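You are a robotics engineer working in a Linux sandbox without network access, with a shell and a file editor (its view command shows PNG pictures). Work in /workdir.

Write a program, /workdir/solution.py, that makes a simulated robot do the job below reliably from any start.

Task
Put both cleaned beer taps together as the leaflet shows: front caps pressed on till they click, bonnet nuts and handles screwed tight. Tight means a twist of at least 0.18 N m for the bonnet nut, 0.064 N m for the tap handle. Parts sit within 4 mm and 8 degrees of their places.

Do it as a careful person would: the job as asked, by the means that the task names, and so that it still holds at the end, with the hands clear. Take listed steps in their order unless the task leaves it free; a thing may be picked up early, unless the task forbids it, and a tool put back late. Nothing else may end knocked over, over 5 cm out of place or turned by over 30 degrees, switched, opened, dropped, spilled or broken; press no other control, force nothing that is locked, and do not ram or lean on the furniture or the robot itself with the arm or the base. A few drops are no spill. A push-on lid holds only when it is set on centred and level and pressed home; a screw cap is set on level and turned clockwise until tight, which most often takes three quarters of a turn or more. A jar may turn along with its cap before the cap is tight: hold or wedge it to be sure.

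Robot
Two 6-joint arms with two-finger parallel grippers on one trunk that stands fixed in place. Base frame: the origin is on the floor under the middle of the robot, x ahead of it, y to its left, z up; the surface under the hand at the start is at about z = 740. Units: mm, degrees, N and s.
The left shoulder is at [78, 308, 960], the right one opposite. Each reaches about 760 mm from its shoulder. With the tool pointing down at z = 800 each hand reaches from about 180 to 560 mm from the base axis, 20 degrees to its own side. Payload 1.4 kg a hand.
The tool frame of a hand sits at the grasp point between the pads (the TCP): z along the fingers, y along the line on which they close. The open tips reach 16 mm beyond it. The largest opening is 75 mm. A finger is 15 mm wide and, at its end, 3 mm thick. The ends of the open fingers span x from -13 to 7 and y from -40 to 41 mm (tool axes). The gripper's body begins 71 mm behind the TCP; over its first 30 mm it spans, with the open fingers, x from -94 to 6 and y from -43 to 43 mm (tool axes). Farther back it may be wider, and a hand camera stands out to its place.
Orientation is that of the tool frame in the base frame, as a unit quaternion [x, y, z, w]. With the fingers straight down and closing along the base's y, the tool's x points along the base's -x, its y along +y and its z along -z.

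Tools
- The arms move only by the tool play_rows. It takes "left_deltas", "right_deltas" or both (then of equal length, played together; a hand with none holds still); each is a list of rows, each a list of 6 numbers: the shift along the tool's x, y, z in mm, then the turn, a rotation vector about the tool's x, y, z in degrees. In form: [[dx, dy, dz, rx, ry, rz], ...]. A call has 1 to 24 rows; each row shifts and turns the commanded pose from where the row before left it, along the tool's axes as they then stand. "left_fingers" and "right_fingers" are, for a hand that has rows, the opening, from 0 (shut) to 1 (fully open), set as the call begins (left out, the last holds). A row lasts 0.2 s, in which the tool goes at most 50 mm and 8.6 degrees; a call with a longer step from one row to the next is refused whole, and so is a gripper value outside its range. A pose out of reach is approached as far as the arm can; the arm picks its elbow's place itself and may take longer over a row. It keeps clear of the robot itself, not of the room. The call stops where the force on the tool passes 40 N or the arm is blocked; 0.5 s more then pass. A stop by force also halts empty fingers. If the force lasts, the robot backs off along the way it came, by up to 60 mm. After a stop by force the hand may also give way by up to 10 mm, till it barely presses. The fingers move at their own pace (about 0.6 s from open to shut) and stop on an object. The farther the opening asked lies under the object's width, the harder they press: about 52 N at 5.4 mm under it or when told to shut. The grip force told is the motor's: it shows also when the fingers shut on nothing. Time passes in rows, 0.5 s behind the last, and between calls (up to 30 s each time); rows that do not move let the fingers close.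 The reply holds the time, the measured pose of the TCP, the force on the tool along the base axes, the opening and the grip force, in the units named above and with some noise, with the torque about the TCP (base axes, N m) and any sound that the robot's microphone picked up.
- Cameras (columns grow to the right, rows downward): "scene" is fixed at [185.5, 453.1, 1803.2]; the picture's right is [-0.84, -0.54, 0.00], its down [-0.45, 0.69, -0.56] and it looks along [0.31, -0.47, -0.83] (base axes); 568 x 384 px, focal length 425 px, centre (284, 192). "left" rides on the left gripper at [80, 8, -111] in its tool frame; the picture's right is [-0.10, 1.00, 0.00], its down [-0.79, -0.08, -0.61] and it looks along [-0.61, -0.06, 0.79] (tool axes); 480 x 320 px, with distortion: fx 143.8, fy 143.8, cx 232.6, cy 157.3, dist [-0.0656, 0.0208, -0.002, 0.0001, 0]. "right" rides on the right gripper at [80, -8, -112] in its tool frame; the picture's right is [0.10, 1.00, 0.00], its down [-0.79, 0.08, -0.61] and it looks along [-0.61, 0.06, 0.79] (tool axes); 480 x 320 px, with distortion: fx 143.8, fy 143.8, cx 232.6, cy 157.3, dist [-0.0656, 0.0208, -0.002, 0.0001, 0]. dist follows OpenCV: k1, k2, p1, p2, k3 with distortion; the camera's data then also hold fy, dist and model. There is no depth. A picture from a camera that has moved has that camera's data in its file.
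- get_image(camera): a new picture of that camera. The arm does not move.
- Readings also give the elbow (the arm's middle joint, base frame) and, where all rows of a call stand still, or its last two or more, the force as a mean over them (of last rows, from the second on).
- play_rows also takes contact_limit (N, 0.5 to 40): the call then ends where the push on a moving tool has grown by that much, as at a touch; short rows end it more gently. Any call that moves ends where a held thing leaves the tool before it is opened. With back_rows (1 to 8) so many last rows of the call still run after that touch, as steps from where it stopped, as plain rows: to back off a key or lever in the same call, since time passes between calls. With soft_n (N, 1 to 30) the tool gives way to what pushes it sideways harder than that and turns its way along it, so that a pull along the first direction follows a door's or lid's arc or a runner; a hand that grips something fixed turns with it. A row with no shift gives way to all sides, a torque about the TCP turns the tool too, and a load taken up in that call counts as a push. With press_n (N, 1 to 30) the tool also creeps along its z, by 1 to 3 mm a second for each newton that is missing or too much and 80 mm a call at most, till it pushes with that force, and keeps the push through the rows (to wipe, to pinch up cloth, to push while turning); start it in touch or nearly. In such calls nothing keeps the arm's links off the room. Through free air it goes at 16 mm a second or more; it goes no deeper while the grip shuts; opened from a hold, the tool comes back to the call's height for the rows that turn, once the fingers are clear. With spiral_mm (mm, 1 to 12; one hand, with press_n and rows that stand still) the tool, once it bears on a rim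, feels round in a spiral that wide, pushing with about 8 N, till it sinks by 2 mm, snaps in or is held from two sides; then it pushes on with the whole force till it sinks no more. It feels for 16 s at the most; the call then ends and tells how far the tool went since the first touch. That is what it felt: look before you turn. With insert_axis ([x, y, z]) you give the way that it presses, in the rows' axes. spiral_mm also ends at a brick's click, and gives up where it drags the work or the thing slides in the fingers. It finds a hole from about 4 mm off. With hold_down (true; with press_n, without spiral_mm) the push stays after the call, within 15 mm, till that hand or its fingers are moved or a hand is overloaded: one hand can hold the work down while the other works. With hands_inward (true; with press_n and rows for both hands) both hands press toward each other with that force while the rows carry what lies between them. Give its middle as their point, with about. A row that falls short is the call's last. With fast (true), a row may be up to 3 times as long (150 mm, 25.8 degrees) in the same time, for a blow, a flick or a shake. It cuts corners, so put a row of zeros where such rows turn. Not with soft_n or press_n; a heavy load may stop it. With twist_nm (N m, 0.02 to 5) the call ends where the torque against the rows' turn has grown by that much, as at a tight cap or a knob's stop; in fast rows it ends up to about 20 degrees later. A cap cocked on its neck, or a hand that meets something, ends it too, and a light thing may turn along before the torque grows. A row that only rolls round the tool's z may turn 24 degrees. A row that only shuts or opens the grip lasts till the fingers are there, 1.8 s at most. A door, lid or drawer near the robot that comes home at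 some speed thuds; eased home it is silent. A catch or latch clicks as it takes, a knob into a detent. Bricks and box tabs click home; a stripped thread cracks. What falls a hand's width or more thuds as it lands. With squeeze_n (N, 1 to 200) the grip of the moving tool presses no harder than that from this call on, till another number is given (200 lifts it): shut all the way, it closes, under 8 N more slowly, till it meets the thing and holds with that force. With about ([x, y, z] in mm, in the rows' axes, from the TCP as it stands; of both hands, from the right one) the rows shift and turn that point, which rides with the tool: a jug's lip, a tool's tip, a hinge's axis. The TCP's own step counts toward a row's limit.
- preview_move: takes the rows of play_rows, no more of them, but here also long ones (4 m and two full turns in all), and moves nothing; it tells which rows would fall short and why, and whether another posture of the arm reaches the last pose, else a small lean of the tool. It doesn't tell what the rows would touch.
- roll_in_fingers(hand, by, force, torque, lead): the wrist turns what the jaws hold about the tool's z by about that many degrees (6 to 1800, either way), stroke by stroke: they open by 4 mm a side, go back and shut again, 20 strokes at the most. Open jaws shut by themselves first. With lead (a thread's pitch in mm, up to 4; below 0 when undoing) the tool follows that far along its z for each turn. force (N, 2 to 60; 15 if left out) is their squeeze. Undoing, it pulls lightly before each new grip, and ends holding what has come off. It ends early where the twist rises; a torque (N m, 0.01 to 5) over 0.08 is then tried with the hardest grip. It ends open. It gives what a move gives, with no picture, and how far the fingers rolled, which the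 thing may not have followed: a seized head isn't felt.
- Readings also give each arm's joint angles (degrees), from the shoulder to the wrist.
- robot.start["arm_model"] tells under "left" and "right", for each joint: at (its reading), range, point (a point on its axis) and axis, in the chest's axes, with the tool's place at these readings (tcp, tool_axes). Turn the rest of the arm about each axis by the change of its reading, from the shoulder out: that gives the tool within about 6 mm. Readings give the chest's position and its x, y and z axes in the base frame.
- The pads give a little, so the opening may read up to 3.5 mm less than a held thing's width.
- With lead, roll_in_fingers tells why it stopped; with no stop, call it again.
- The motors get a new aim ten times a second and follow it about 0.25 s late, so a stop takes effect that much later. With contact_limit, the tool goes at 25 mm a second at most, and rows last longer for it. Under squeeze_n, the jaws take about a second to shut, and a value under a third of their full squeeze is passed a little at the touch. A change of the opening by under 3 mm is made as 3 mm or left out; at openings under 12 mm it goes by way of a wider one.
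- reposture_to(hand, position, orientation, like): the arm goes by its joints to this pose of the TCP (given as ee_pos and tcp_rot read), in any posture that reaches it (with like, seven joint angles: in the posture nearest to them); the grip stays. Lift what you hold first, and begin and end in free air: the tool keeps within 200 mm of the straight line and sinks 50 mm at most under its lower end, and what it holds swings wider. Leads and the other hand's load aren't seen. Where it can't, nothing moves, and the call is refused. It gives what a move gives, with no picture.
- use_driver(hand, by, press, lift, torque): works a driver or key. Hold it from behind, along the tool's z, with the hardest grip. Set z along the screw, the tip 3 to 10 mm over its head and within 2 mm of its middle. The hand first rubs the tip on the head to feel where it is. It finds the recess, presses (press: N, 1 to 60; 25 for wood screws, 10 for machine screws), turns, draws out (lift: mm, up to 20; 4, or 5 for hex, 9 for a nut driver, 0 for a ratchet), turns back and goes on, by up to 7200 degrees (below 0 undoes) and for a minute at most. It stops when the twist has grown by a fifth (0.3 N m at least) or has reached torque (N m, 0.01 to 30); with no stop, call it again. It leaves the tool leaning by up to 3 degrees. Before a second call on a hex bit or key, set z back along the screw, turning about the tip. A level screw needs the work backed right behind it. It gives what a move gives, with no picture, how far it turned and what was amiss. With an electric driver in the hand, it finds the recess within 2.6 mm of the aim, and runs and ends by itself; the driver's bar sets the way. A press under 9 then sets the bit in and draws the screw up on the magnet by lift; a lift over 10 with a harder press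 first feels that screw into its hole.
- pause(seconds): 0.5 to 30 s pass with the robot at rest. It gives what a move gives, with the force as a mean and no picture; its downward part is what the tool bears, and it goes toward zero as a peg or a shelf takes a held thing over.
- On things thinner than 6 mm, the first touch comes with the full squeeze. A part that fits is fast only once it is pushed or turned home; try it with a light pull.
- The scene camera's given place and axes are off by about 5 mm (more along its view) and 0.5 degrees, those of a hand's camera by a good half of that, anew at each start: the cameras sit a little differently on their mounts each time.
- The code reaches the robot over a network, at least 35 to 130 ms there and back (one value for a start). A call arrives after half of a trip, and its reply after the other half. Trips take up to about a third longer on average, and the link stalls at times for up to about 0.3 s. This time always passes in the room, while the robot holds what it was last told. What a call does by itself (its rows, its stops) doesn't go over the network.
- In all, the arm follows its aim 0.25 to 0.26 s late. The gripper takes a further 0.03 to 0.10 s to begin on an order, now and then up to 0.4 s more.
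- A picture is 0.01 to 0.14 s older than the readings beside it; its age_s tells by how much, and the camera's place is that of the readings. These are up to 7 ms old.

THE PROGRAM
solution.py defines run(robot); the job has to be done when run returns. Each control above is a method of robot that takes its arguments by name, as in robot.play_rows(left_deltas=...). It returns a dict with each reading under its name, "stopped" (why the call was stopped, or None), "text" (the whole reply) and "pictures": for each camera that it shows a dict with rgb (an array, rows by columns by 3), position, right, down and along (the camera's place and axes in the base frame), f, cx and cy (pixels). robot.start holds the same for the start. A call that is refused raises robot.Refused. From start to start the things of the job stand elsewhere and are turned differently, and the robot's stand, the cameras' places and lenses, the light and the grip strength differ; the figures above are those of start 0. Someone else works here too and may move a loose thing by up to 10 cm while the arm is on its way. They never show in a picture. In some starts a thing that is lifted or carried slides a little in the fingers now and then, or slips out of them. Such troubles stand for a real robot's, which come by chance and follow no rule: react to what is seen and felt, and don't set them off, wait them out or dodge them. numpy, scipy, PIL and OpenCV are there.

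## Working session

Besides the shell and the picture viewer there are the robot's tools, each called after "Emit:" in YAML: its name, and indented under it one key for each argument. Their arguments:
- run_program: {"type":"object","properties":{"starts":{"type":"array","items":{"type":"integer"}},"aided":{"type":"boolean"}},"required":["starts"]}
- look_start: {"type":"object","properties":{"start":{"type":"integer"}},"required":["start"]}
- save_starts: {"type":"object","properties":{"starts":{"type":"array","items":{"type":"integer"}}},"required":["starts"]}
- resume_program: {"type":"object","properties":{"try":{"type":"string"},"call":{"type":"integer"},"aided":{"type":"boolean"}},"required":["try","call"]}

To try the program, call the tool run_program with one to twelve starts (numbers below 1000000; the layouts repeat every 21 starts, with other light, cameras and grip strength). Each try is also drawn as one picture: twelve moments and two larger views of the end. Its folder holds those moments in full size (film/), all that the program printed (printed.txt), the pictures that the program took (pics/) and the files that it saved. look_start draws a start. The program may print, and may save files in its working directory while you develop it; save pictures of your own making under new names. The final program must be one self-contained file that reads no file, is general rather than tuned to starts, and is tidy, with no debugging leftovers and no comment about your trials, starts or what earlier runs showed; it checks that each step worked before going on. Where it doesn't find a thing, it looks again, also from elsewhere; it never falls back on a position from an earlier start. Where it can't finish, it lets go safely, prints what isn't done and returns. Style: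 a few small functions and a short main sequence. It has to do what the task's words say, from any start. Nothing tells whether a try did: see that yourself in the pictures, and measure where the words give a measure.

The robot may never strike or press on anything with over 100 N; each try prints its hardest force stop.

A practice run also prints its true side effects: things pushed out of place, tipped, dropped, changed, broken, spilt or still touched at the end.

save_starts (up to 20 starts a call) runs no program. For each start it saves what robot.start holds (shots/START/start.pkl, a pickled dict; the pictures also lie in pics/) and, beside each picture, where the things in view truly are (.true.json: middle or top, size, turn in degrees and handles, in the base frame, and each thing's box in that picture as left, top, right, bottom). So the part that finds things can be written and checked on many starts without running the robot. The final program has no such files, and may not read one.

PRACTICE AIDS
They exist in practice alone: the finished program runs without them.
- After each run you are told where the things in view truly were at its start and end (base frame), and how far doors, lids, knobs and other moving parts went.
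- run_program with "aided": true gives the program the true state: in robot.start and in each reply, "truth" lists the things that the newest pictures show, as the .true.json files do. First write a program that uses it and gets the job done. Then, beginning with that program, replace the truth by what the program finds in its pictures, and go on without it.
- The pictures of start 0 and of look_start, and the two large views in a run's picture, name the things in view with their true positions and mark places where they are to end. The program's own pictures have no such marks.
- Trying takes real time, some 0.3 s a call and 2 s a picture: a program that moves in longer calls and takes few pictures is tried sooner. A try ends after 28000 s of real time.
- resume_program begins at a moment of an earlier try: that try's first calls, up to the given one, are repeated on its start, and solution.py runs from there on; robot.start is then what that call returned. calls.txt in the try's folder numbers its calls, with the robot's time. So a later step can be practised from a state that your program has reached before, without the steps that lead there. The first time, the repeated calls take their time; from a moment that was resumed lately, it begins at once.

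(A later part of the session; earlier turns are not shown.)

View /workdir/pics/a.png

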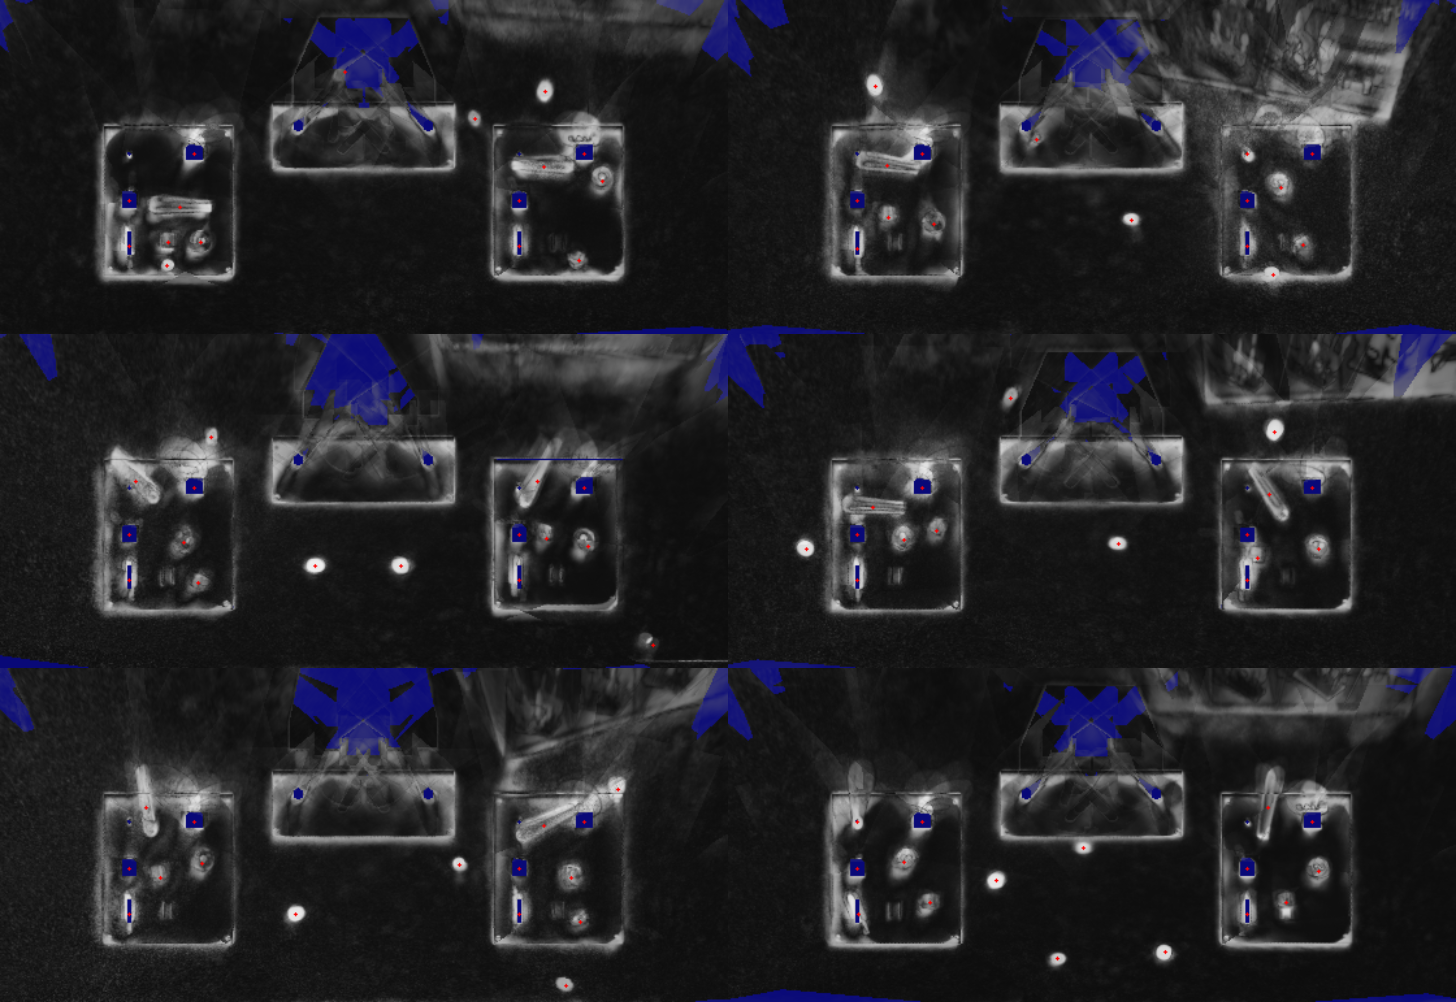

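```bash
cd /workdir; ls; ls src; wc -l src/*.py
```

```text
ba.py
body.py
cal10.pkl
cal10b.pkl
cal17.pkl
cal17b.pkl
cal3.pkl
cal3b.pkl
cal9.pkl
cal9b.pkl
db.pkl
dev.py
fit0.py
fit1.pkl
fit1.py
g.pkl
geo.py
kin.py
lag.pkl
lag.py
layouts.py
leaf.py
m2.py
mk.sh
mont.py
pics
plot.py
runs
sets.pkl
shots
solution.py
src
st.sh
start0
t1.py
t10.py
t11.py
t12.py
t13.py
t14.py
t15.py
t16.py
t17.py
t18.py
t19.py
t2.py
t20.py
t21.py
t22.py
t23.py
t24.py
t25.py
t26.py
t27.py
t28.py
t29.py
t3.py
t30.py
t31.py
t32.py
t33.py
t34.py
t35.py
t36.py
t37.py
t38.py
t4.py
t5.py
t6.py
t7.py
t8.py
t9.py
tl.py
tl2.py
aid.py
arm.py
arm0.py
base.py
bench.py
e1.py
e10.py
e11.py
e2.py
e3.py
e4.py
e5.py
e6.py
e7.py
e8.py
e9.py
find.py
job0.py
m0.py
models.py
move.py
rec.py
st.py
vision.py
    35 src/aid.py
   139 src/arm.py
   142 src/arm0.py
    83 src/base.py
    92 src/bench.py
    28 src/e1.py
    30 src/e10.py
    19 src/e11.py
    37 src/e2.py
    47 src/e3.py
    46 src/e4.py
    32 src/e5.py
    34 src/e6.py
    28 src/e7.py
    39 src/e8.py
    35 src/e9.py
    34 src/find.py
   103 src/job0.py
    11 src/m0.py
   110 src/models.py
   128 src/move.py
    19 src/rec.py
     2 src/st.py
   201 src/vision.py
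  1474 total
```

```bash
cd /workdir; cat src/base.py src/vision.py
```

```text
import functools
import itertools

import cv2
import numpy as np
from scipy.ndimage import gaussian_filter1d
from scipy.spatial import ConvexHull
from scipy.spatial.distance import cdist
from scipy.spatial.transform import Rotation

# ---------------------------------------------------------------- geometry

X, Y, Z = np.eye(3)


def vec(*v):
    return np.array(v, float)


def norm(v):
    return np.linalg.norm(v, axis=-1)


def unit(v):
    return v / np.maximum(norm(v), 1e-12)[..., None]


def turn(rotvec):
    """Rotation matrix of a rotation vector in degrees."""
    return cv2.Rodrigues(np.radians(np.asarray(rotvec, float)))[0]


def turn_of(R):
    return Rotation.from_matrix(R).as_rotvec(degrees=True)


def frame(p=(0, 0, 0), R=np.eye(3)):
    T = np.eye(4)
    T[:3, :3], T[:3, 3] = R, p
    return T


def spin(rotvec):
    return frame(R=turn(rotvec))


inv = np.linalg.inv


def apply(T, points):
    return np.asarray(points, float) @ T[:3, :3].T + T[:3, 3]


def shifted(T, by):
    return frame(T[:3, 3] + by, T[:3, :3])


def nudged(T, step, pivot=None):
    """T turned by step[3:] about the pivot (else its own origin) and shifted by step[:3], along the outer axes."""
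    pivot = T[:3, 3] if pivot is None else pivot
    R = turn(step[3:])
    return frame(pivot + R @ (T[:3, 3] - pivot) + step[:3], R @ T[:3, :3])


def step_to(A, B):
    """The step for which nudged(A, step) is B."""
    return np.r_[B[:3, 3] - A[:3, 3], turn_of(B[:3, :3] @ A[:3, :3].T)]


def glide(poses, speed):
    """Poses along straight lines through the given ones, at most speed apart, easing in and out."""
    steps = [step_to(A, B) for A, B in zip(poses, poses[1:])]
    ends = np.cumsum([0] + [max(norm(s[:3]), norm(s[3:]) * 5.5, .01) for s in steps])
    eased = np.sin(np.linspace(-np.pi / 2, np.pi / 2, int(ends[-1] / speed * 1.5) + 3)[1:]) / 2 + .5
    places = np.interp(eased * ends[-1], ends, range(len(ends))) * .999999
    return np.array([nudged(poses[int(t)], steps[int(t)] * (t % 1)) for t in places])


def tool(p, yaw=0, pitch=0):
    """Tool pose whose z leans by pitch from straight down toward the heading yaw."""
    return frame(p, turn(Z * yaw) @ turn(-Y * pitch) @ np.diag([-1., 1, -1]))


# ---------------------------------------------------------------- shapes, and matching them to pictures

ANY, NOT_GREEN, BRIGHT, DARK = vec(0, 0, 0), vec(1.5, -3, 1.5), vec(.4, .2, .4), vec(-.3, -.4, -.3)


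def edge(a, b, n1=X, n2=-X, cue=ANY, trust=1.):
    """Marks along the edge from a to b between faces with the normals n1 and n2; without those, a bare line."""
    a, b = np.array(a, float), np.array(b, float)
    n = int(norm(b - a) / 1.2) + 1
    return np.c_[a + (b - a) * (np.arange(n)[:, None] + .5) / n, np.tile(np.r_[(b - a) / n, n1, n2, cue, trust], (n, 1))]


class Solid:
    """Convex solid. cue: colour weights that are higher inside its outline than outside; trust: weight of its edges."""

    def __init__(self, corners, cue=ANY, trust=1.):
        self.corners, self.cue, self.trust = np.array(corners, float), cue, trust
        hull = ConvexHull(self.corners)
        self.planes = np.unique(hull.equations.round(5), axis=0)
        marks = []
        for i, j in zip(*np.nonzero(hull.neighbors > np.arange(len(hull.neighbors))[:, None])):
            a, b = hull.points[np.delete(hull.simplices[i], j)]
            n1, n2 = hull.equations[[i, hull.neighbors[i, j]], :3]
            if n1 @ n2 < .9999:
                marks.append(edge(a, b, n1, n2, cue, trust))
        self.marks = np.vstack(marks)


def box(x, y, z, *look):
    return Solid(list(itertools.product(x, y, z)), *look)


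def rod(a, b, radii, *look, sides=20):
    """Cylinder or cone from a to b."""
    a, b = np.array(a, float), np.array(b, float)
    u, v = np.linalg.svd([b - a])[2][1:]
    ring = np.array([u * np.cos(t) + v * np.sin(t) for t in np.arange(sides) * 2 * np.pi / sides])
    radii = np.broadcast_to(radii, 2)
    return Solid(np.vstack([a + radii[0] * ring, b + radii[1] * ring]), *look)


class Shape:
    """Rigid set of solids and bare lines."""

    def __init__(self, solids, lines=()):
        self.solids = solids
        self.marks = np.vstack([np.zeros((0, 16))] + [s.marks for s in solids if s.trust] + list(lines))
        self.balls = np.reshape([np.r_[s.corners.mean(0), norm(s.corners - s.corners.mean(0)).max()] for s in solids], (-1, 4))

    def hides(self, eye, points, margin):
        """Which points lie behind a solid grown by margin."""
        hidden = np.zeros(len(points), bool)
        rays, centres = unit(points - eye), self.balls[:, :3] - eye
        near = (centres ** 2).sum(1) - np.maximum(rays @ centres.T, 0) ** 2 < (self.balls[:, 3] + 2 * abs(margin)) ** 2
        for solid, chosen in zip(self.solids, near.T):
            if chosen.any():
                a = solid.planes @ np.r_[eye, 1] - margin
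                b = points[chosen] @ solid.planes[:, :3].T + solid.planes[:, 3] - margin
                t = a / np.where(a == b, 1e-9, a - b)
                enter = np.where(a > 0, np.where(b < 0, t, 2), 0).max(1)
                hidden[chosen] |= enter < np.where((a < 0) & (b > 0), t, 1).min(1)
        return hidden

    def gaps(self, points, most):
        """Distance of each point from the solids, told up to most."""
        gaps = np.full(len(points), float(most))
        near = cdist(self.balls[:, :3], points) < self.balls[:, 3:] + most
        for solid, chosen in zip(self.solids, near):
            if chosen.any():
                gaps[chosen] = np.minimum(gaps[chosen], (points[chosen] @ solid.planes[:, :3].T + solid.planes[:, 3]).max(1))
        return gaps


class Picture:
    """A picture with its camera's pose; screens lists the (shape, pose, margin) that block parts of the view."""

    def __init__(self, shot):
        self.rgb = shot["rgb"].astype(np.float32)
        self.pose = frame(shot["position"], Rotation.from_matrix(np.transpose([shot["right"], shot["down"], shot["along"]])).as_matrix())
        self.f, self.centre = shot["f"], vec(shot["cx"], shot["cy"])
        self.dist = np.array(shot.get("dist", np.zeros(5)), float)
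        self.screens = []

    @property
    def eye(self):
        return self.pose[:3, 3]

    def pixels(self, points):
        """Where the points show; far outside for those that the lens cannot see."""
        c = (points - self.eye) @ self.pose[:3, :3]
        depth = np.maximum(c[..., 2], np.hypot(c[..., 0], c[..., 1]) / 2.6)
        x, y = c[..., 0] / depth, c[..., 1] / depth
        k1, k2, p1, p2, k3 = self.dist
        r2 = x * x + y * y
        g = 1 + r2 * (k1 + r2 * (k2 + r2 * k3))
        return self.centre + self.f * np.stack([x * g + 2 * p1 * x * y + p2 * (r2 + 2 * x * x),
                                                y * g + p1 * (r2 + 2 * y * y) + 2 * p2 * x * y], -1)

    def inside(self, uv, border=3):
        return ((uv > border) & (uv < vec(*self.rgb.shape[1::-1]) - 1 - border)).all(-1)

    def screened(self, points):
        hidden = np.zeros(len(points), bool)
        for shape, pose, margin in self.screens:
            hidden |= shape.hides(apply(inv(pose), self.eye), apply(inv(pose), points), margin)
        return hidden

    def colours(self, uv):
        flat = uv.reshape(len(uv), -1, 2).astype(np.float32)
        return cv2.remap(self.rgb, flat, None, cv2.INTER_CUBIC, borderMode=cv2.BORDER_REPLICATE).reshape(uv.shape[:-1] + (3,))

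    def outline(self, shape, pose, most):
        """Visible edge points of a shape: places, pixels, outward normals in the picture, cues and trusts."""
        eye, m = apply(inv(pose), self.eye), shape.marks
        sight = unit(eye - m[:, :3])
        facing = np.c_[(sight * m[:, 6:9]).sum(1), (sight * m[:, 9:12]).sum(1)]
        rim = facing[:, 0] * facing[:, 1] < 0
        keep = rim | ((facing.min(1) > 0) & ((m[:, 6:9] * m[:, 9:12]).sum(1) < .8))
        m, rim = m[keep], rim[keep]
        points = apply(pose, m[:, :3])
        uv = self.pixels(points)
        along = self.pixels(apply(pose, m[:, :3] + m[:, 3:6] * .1)) - uv
        length = norm(along) * 10 * self.inside(uv)
        i = np.flatnonzero(np.diff(np.cumsum(length) // max(1.5, length.sum() / most), prepend=0))
        i = i[~(shape.hides(eye, m[i, :3], -.1) | self.screened(points[i]))]
        normals = unit(along[i])[:, ::-1] * (1, -1)
        outward = self.pixels(apply(pose, m[i, :3] + .1 * (m[i, 6:9] + m[i, 9:12]))) - uv[i]
        normals *= np.where((outward * normals).sum(1) < 0, -1, 1)[:, None]
        return points[i], uv[i], normals, m[i, 12:15] * rim[i, None], m[i, 15] * np.where(rim[i], 1, .6)

    def edges_across(self, uv, normals, cues, reach):
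        """Offsets and strengths of the clearest edges on each normal."""
        s = np.arange(-reach - 2, reach + 2.01, .5)
        sideways = normals[:, None, None, ::-1] * (1, -1) * vec(-1, 0, 1)[:, None]
        strip = self.colours(uv[:, None, None] + s[:, None, None] * normals[:, None, None] + sideways)
        profile = strip.mean(2)
        slope = gaussian_filter1d(profile, 1.1, axis=1, order=1) * 2
        size = np.where(cues.any(1)[:, None], -(slope * cues[:, None]).sum(2), norm(slope) / 1.7)
        askew = (norm(strip[:, :, 2] - strip[:, :, 0]) / 2 / (norm(slope) + 3)) ** 2
        contrast = np.maximum(size - 1.5, 0) / (profile.mean(2) + 40)
        a, b, c = size[:, :-2], size[:, 1:-1], size[:, 2:]
        strength = (contrast / (contrast + .05) * np.exp(-askew / .3))[:, 1:-1] * ((b > a) & (b >= c))
        offset = s[1:-1] + .25 * (a - c) / np.minimum(a - 2 * b + c, -1e-6)
        best = np.argsort(-strength, 1)[:, :2 + int(reach / 4)]
        return np.take_along_axis(offset, best, 1), np.take_along_axis(strength, best, 1)


def align(A, offsets, strengths, trust, seeds, widths):
    """Climbs from each seed x to where the shifts A x meet edges; gives the best x, its score and the edges' weights."""
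    x = seeds
    squares = (A[:, :, None] * A[:, None]).reshape(len(A), -1)
    for width in widths:
        miss = offsets - (x @ A.T)[..., None]
        pull = strengths * np.exp(-.5 * np.minimum((miss / width) ** 2, 50))
        total = pull.sum(2) + .15
        weight = (1 - .15 / total) * trust
        score = np.log(total / .15) @ trust - (x ** 2).sum(1) / 2
        H = (weight @ squares).reshape(len(x), x.shape[1], -1) / width ** 2 + np.eye(x.shape[1])
        g = ((pull * miss).sum(2) / total * trust) @ A / width ** 2 - x
        x = x + np.linalg.solve(H, g[..., None])[..., 0]
    best = score.argmax()
    return x[best], score[best], weight[best]


class Match:
    """Pose of a shape from its edges in pictures. The columns of freedom are the steps by which it may be off."""

    def __init__(self, pictures, shape, pose, freedom, pivot=None, most=700):
        self.pose, self.step, self.support, self.seen, self.score = pose, np.zeros(6), 0, 0, 0
        self.information = np.zeros((6, 6))
        pivot = pose[:3, 3] if pivot is None else pivot
        x = np.zeros(freedom.shape[1])
        for limit in (24, 5, 1.5):
            views = [(p,) + p.outline(shape, self.pose, most / len(pictures) * (.6 if limit > 5 else 1)) for p in pictures]
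            views = [v for v in views if len(v[1])]
            if not views:
                return
            J = np.vstack([self.shifts(p, points, uv, normals, pivot + self.step[:3]) for p, points, uv, normals, *_ in views])
            A = J @ freedom
            spread = np.percentile(norm(A), 80)
            reach = np.clip(np.ceil(3 * spread), 1.5, limit)
            offsets, strengths = map(np.vstack, zip(*[p.edges_across(uv, normals, cues, reach) for p, _, uv, normals, cues, _ in views]))
            trust = np.concatenate([v[-1] for v in views])
            trust = trust * min(.5, 100 / trust.sum())
            seeds = x + np.random.default_rng(0).normal(size=(1 + int(8 * reach) * (limit > 5), len(x))) * 1.2
            seeds[0] = x
            widths = np.r_[np.geomspace(max(reach / 4, .6), .6, 8), .5, .5]
            x, self.score, weight = align(A, offsets + (A @ x)[:, None], strengths, trust, seeds, widths)
            self.step = freedom @ x
            self.pose = nudged(pose, self.step, pivot)
        self.information = J.T @ (J * weight[:, None]) / .5 ** 2
        self.support, self.seen = weight.sum() / trust.sum(), len(J)
        self.views, self.weight = views, weight / trust

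    @staticmethod
    def shifts(picture, points, uv, normals, pivot):
        """How far each edge point moves along its normal for a unit step of the shape."""
        slope = np.stack([((picture.pixels(points + .05 * e) - uv) * normals).sum(1) / .05 for e in (X, Y, Z)], 1)
        return np.c_[slope, np.radians(np.cross(points - pivot, slope))]
```

```bash
cd /workdir; cat src/models.py src/arm.py
```

```text
# ---------------------------------------------------------------- the station, the parts and the gripper
# The station's frame has its origin on the table, midway between the taps' necks; x points away from the robot.

LEFT, RIGHT = 1, -1
TAP_Y, BORE_Z, NECK_TOP, SPIGOT_X = 58, 100.5, 126.5, -29
BAR_TOP, SLOT_X, SLOT_Y = 128, 55.1, 112
TRAY_Y, TRAY_TOP = 300, 10
UNSEEN = (ANY, 0)


def span(middle, half):
    return middle - half, middle + half


def station_side(side):
    y, tray = side * TAP_Y, side * TRAY_Y
    return [
        box((-175, 54.7), span(tray, 100), (1, TRAY_TOP), NOT_GREEN),
        box(span(-60, 11.9), span(tray + 60, 11.9), (9, 30.3), ANY, .7),
        box(span(12, 9.8), span(tray - 40, 14.8), (9, 28.3), ANY, .7),
        box((-144, -106.5), span(tray + 60, 3.5), (9, 21.5), ANY, .5),
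        rod((12, tray + 60, 9), (12, tray + 60, 22), 3.5, *UNSEEN, sides=8),
        box(span(-123, 12), span(tray, 9), (9, 17), *UNSEEN),
        rod((55, side * 100, 5), (55, side * 100, 76), 9, ANY, .3),
        box(span(SLOT_X, 3.5), span(side * SLOT_Y, 7.7), (BAR_TOP - 1, BAR_TOP + .2)),
        rod((35.3, y, BORE_Z), (41, y, BORE_Z), 17.1, ANY, .5),
        rod((-21.3, y, BORE_Z), (36, y, BORE_Z), 13.9),
        rod((SPIGOT_X + 1, y, BORE_Z), (-20, y, BORE_Z), 9.7, ANY, .5),
        rod((SPIGOT_X, y, BORE_Z), (-27, y, BORE_Z), 8.2),
        rod((0, y, BORE_Z), (0, y, NECK_TOP), 12),
        rod((0, y, NECK_TOP - 1), (0, y, NECK_TOP + .2), 9, ANY, .5),
        rod((21.3, y, 90), (4.8, y, 46), 6, ANY, .5),
        box((15, 37), (y + side * 14, y + side * 32), (82, 105), *UNSEEN)]


STATION = Shape([box((-8.6, 91.1), span(0, 140), (1.5, 5.5), ANY, .7), box((40.2, 70), span(0, 134.7), (74.8, BAR_TOP))]
                + station_side(LEFT) + station_side(RIGHT))


def turned(profile, *look):
    """Convex body of revolution about z, from pairs of a height and a radius."""
    rings = [rod(Z * a, Z * b, (r, s)).corners for (a, r), (b, s) in zip(profile, profile[1:])]
    return Solid(np.unique(np.vstack(rings).round(6), axis=0), *look)


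def hole(at, radius):
    return rod(Z * at * .9, Z * (at + np.sign(at) * .2), radius, DARK)


class Kind:
    """A kind of part; it goes on along its -z. grip: where along z it is held; width: the opening there."""

    def __init__(self, name, solids, grip, width, round=True):
        self.name, self.shape, self.grip, self.width, self.round = name, Shape(solids), grip, width, round
        self.corners = np.vstack([s.corners for s in solids])
        self.half = self.corners[:, 2].max().round()
        heights = np.linspace(-self.half + width / 4, self.half - width / 4, 5)
        self.balls = np.array([(0, 0, z, min(width * .6, 25)) for z in heights])


BRASS = vec(.9, .1, -1)
PISTON = Kind("piston", [box(span(0, 5.5), span(0, 5.5), (-26, 15), BRASS), rod(Z * 14, Z * 34, 3.5, ANY, .6),
                         rod(Z * -25.9, Z * -34, (5.3, 1.5), ANY, .5), box((4, 5.7), span(0, 2.5), (-7.5, .5), DARK)], 10, 11, False)
CAP = Kind("front cap", [turned([(10, 11), (8, 13.2), (-10, 13.2)]), hole(-10, 10.3)], 2, 26.5)
LEVER = Kind("ball lever", [rod(Z * -6, Z * 34, 3.9), rod(Z * -34, Z * -16, 2.5, ANY, .5),
                            turned([(-11 - 8 * np.cos(a), 8 * np.sin(a)) for a in np.linspace(.35, 2.65, 7)])], 22, 8, False)
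WASHER = Kind("ball washer", [rod(Z * -6, Z * 6, 8), hole(6, 4.4), hole(-6, 4.4)], 3, 16)
NUT = Kind("bonnet nut", [turned([(-11, 16.2), (8.5, 16.2), (11, 14)]), hole(11, 4.6), hole(-11, 12.3)], 2, 32.5)
COLLAR = Kind("brass collar", [rod(Z * -6, Z * 6, 10), hole(6, 4.6), hole(-6, 4.6)], 3, 20)
HANDLE = Kind("tap handle", [turned([(-47, 8), (28, 12.8), (38, 12.5), (44, 9.5), (47, 5)]), hole(-47, 4.3)], -5, 21)
BADGE = Kind("badge", [rod((-3, 0, 10.7), (3, 0, 10.7), 24.8, sides=32), box(span(0, 2.8), span(0, 7), (-35.5, -12))],
             10.7, 49.6, False)

PAD = vec(1, 0, 9)
FINGER = [(7, 16, 1.5), (-3.5, 16, 1.5), (7, -14, 6.3), (-29, -14, 3), (7, -54, 22.5), (-60, -54, 20)]


@functools.lru_cache(None)
def gripper(opening):
    """What the gripper hides from its own camera."""
    solids = [box((-96, 10), span(0, 46), (-92, -68), *UNSEEN), rod((-44, 0, -220), (-44, 0, -90), 31, *UNSEEN, sides=10),
              box((-96, 10), span(0, opening / 2 + 27), (-74, -52), *UNSEEN)]
    for side, piece in itertools.product((LEFT, RIGHT), (FINGER[:4], FINGER[2:])):
        solids.append(Solid([(x, side * (opening / 2 + y), z) for x, z, thick in piece for y in (0, thick)], *UNSEEN))
    return Shape(solids)


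def gripper_edges(side):
    """The edges that the open gripper shows to its own camera; the right one mirrors the left."""
    both = [[(7.6, 36.4, 8.7), (7.6, 39.3, -43.3)], [(-8.9, 36.9, 8.7), (-40.9, 38.4, -29.3)],
            [(7.6, 38.7, 14.7), (7.6, 43.8, -13.7), (7.6, 60, -53), (7.6, 60.7, -61.3)]]
    lines = both + [np.multiply(line, (1, -1, 1)) for line in both] + [
        [(-38.5, 27.4, -86), (-38.5, 27.4, -108)], [(-35, -26.6, -86), (-35, -26.6, -108)],
        [(3, -56, -66.8), (-29, -56, -66.8)], [(7.1, -2, -74.7), (7.1, -22, -74.7)], [(7.1, 5, -64.6), (7.1, 26, -64.6)]]
    return Shape([], [edge(*np.multiply(ends, (1, side, 1))) for line in lines for ends in zip(line, line[1:])])


@functools.lru_cache(None)
def hand_balls(opening):
    """Balls (x, y, z, radius) that cover the hand with room to spare, but for the finger tips."""
    finger = [(6, 1, 15, 1), (1.5, 1, 15, 1), (-2.5, 1, 15, 1), (5, 1.5, 8, 2), (-1, 1.5, 8, 2), (-8, 1.5, 8, 2),
              (4, 2, 0, 3.5), (-5, 2, 0, 3.5), (-14, 2, 0, 3.5), (3, 3, -10, 5), (-10, 3, -10, 5), (-22, 3, -10, 5)]
    finger += [(x, 5, -22, 8) for x in (1, -15, -31)] + [(x, 8, -37, 12) for x in (-2, -22, -42)]
    finger += [(x, 12, -57, 17) for x in (-5, -30, -55, -75)]
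    balls = [(x, side * (opening / 2 + y), z, r) for x, y, z, r in finger for side in (LEFT, RIGHT)]
    balls += [(x, y, -81, 22) for x in (-6, -31, -57, -82) for y in (-32, 0, 32)]
    balls += [(-44, 0, -115, 38), (-44, 0, -165, 46), (-44, 0, -200, 46), (84, 0, -116, 27)]
    return np.array(balls + [(x, 0, -150 + x * .35, 14) for x in (0, 25, 50)], float)


# ---------------------------------------------------------------- the arms

JOINTS = [0, 1, 3, 4, 5, 6]


class Trouble(Exception):
    """A step did not go as planned."""


def wrapped(angle):
    return (angle + 180) % 360 - 180


class Chain:
    """Kinematics of one arm as its motors see it, in the robot's base frame."""

    def __init__(self, start, name):
        model = start["arm_model"][name]
        chest = frame(start["chest position"], np.transpose(start["chest axes"]))
        self.at = np.array(model["at"])[JOINTS]
        self.limits = np.array(model["range"])[JOINTS].T
        self.points = apply(chest, model["point"])[JOINTS]
        self.axes = unit(np.array(model["axis"])[JOINTS] @ chest[:3, :3].T)
        self.tcp = chest @ frame(model["tcp"], Rotation.from_matrix(np.transpose(model["tool_axes"])).as_matrix())

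    def links(self, q):
        """Tool pose, and the joints' points and axes."""
        T, points, axes = np.eye(4), [], []
        for point, axis, angle in zip(self.points, self.axes, q - self.at):
            points.append(apply(T, point))
            axes.append(T[:3, :3] @ axis)
            R = turn(axis * angle)
            T = T @ frame(point - R @ point, R)
        return T @ self.tcp, np.array(points), np.array(axes)

    def pose(self, q):
        return self.links(q)[0]

    def jacobian(self, q, at=(0, 0, 0)):
        T, points, axes = self.links(q)
        return np.vstack([np.radians(np.cross(axes, apply(T, at) - points)).T, axes.T])

    def load(self, q):
        """Torque of the arm's own weight on each joint, N m."""
        T, p, axes = self.links(q)
        centres = np.array([p[0], (p[1] + p[2]) / 2, (p[2] + p[3]) / 2, (p[3] + p[4]) / 2, p[5], apply(T, (-42, 0, -100))])
        weights = np.triu(np.ones((6, 6))) * vec(0, 1.47, .98, .47, .4, .7) * 9.81e-3
        levers = weights @ centres - weights.sum(1)[:, None] * p
        return levers[:, 0] * axes[:, 1] - levers[:, 1] * axes[:, 0]

    def solve(self, T):
        """Joint angles for one or many tool poses, and the degrees left to the nearest limit."""
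        p, axes = self.points, self.axes
        wrist = p[5] + axes[5] * (axes[5] @ (p[4] - p[5]))

        def in_plane(T):
            """The wrist's place and axes in the arm's upright plane, as complex numbers."""
            M = T @ inv(self.tcp)
            w, roll = M[..., :3, :3] @ wrist + M[..., :3, 3] - p[0], M[..., :3, :3] @ axes[5]
            out = unit(w * (1, 1, 0))
            flat = lambda v: (v * out).sum(-1) + 1j * v[..., 2]
            pitch = flat(roll) / abs(flat(roll))
            swing = np.einsum("...i,...ij->...j", out * pitch.imag[..., None] - Z * pitch.real[..., None], M[..., :3, :3])
            return (flat, flat(w), pitch, np.arctan2(out[..., 1], out[..., 0]) * np.sign(axes[0, 2]),
                    -np.arcsin((roll * np.cross(Z, out)).sum(-1).clip(-1, 1)),
                    -np.arctan2(np.cross(axes[4], swing) @ axes[5], swing @ axes[4]))

        flat, w0, pitch0, *angles0 = in_plane(self.tcp)
        _, w, pitch, *angles = in_plane(T)
        upper, fore = flat(p[2] - p[1]), flat(p[3] - p[2])
        reach = w - (w0 - flat(p[3] - p[0])) * pitch / pitch0 - flat(p[1] - p[0])
        bend = np.arccos(np.clip((abs(reach) ** 2 - abs(upper) ** 2 - abs(fore) ** 2) / (2 * abs(upper * fore)), -1, 1))
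        elbow = bend + np.angle(fore / upper)
        shoulder = -np.angle(reach / (upper + fore * np.exp(-1j * elbow)))
        base, swing, roll = (a - a0 for a, a0 in zip(angles, angles0))
        q = wrapped(self.at + np.degrees(np.stack([base, shoulder, elbow, -np.angle(pitch / pitch0) - shoulder - elbow, swing, roll], -1)))
        return q, np.minimum(np.minimum(q - self.limits[0], self.limits[1] - q).min(-1), (np.degrees(bend) - 12) / 2)


class Calibration:
    """Kalman filter for where the tool and its camera truly are in the station's frame."""

    BASE, ZERO, BEND, MOUNT, WANDER = (slice(i, i + 6) for i in range(0, 30, 6))
    SPREAD = np.r_[15, 15, 5, .7, .7, 1.5, 1.5, 1.5, 1.5, 2.5, 2, 2, 0, .15, .25, .6, .4, .3,
                   2.5, 2, 3, .35, .35, .35, .8, .8, .8, .2, .2, .2]

    def __init__(self, chain, station, mount):
        self.chain, self.base, self.nominal_mount = chain, inv(station), mount
        self.x, self.P = np.zeros(30), np.diag(self.SPREAD ** 2)
        self.last = chain.at

    def tool(self, q, x=None):
        x = self.x if x is None else x
        T = self.chain.pose(q + x[self.ZERO] + x[self.BEND] * self.chain.load(q))
        return nudged(self.base @ nudged(T, x[self.BASE], self.chain.points[0]), x[self.WANDER])

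    def mount(self, x=None):
        return nudged(self.nominal_mount, (self.x if x is None else x)[self.MOUNT])

    def rough(self, T):
        """Joint angles and their margins for many poses at once."""
        q, margin = self.chain.solve(inv(nudged(np.eye(4), self.x[self.BASE], self.chain.points[0])) @ inv(self.base) @ T)
        return q - self.x[self.ZERO], margin - 3

    def solve(self, T):
        q = self.rough(T)[0]
        for _ in range(3):
            aim = self.chain.pose(q)
            q = q + self.chain.solve(aim @ inv(self.tool(q)) @ T)[0] - self.chain.solve(aim)[0]
        if abs(step_to(self.tool(q), T)).max() > 1 or (q != q.clip(*self.chain.limits)).any():
            raise Trouble("a pose is out of reach")
        return q

    def travel(self, q):
        """What the model leaves unexplained is forgotten as the arm moves on."""
        keep = np.ones(30)
        keep[self.WANDER] = .9 * np.exp(-norm(q - self.last) / 30)
        self.x, self.last = self.x * keep, q
        self.P = self.P * np.outer(keep, keep) + np.diag(self.SPREAD ** 2 * (1 - keep ** 2))

    def sight(self, picture, shape, camera, doubt=0.):
        """Matches a shape in whose frame the camera should be at camera(x); gives the match and the update."""
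        picture.pose = camera(self.x)
        H = np.array([step_to(picture.pose, camera(self.x + .01 * e)) * 100 for e in np.eye(30)]).T
        extra = np.diag(vec(1, 1, 1, .3, .3, .3) * doubt) ** 2
        S = H @ self.P @ H.T + extra
        match = Match([picture], shape, np.eye(4), np.linalg.cholesky(S) * 1.3, picture.eye)
        found = inv(match.pose) @ picture.pose
        gain = self.P @ H.T @ np.linalg.inv(S)
        after = np.linalg.inv(np.linalg.inv(S) + match.information)
        return match, gain @ step_to(picture.pose, found), gain @ (S - after) @ gain.T

    def learn(self, match, dx, dP):
        self.match = match
        if match.support > .4:
            self.x, self.P = self.x + dx, self.P - dP
        return match.support > .4
```

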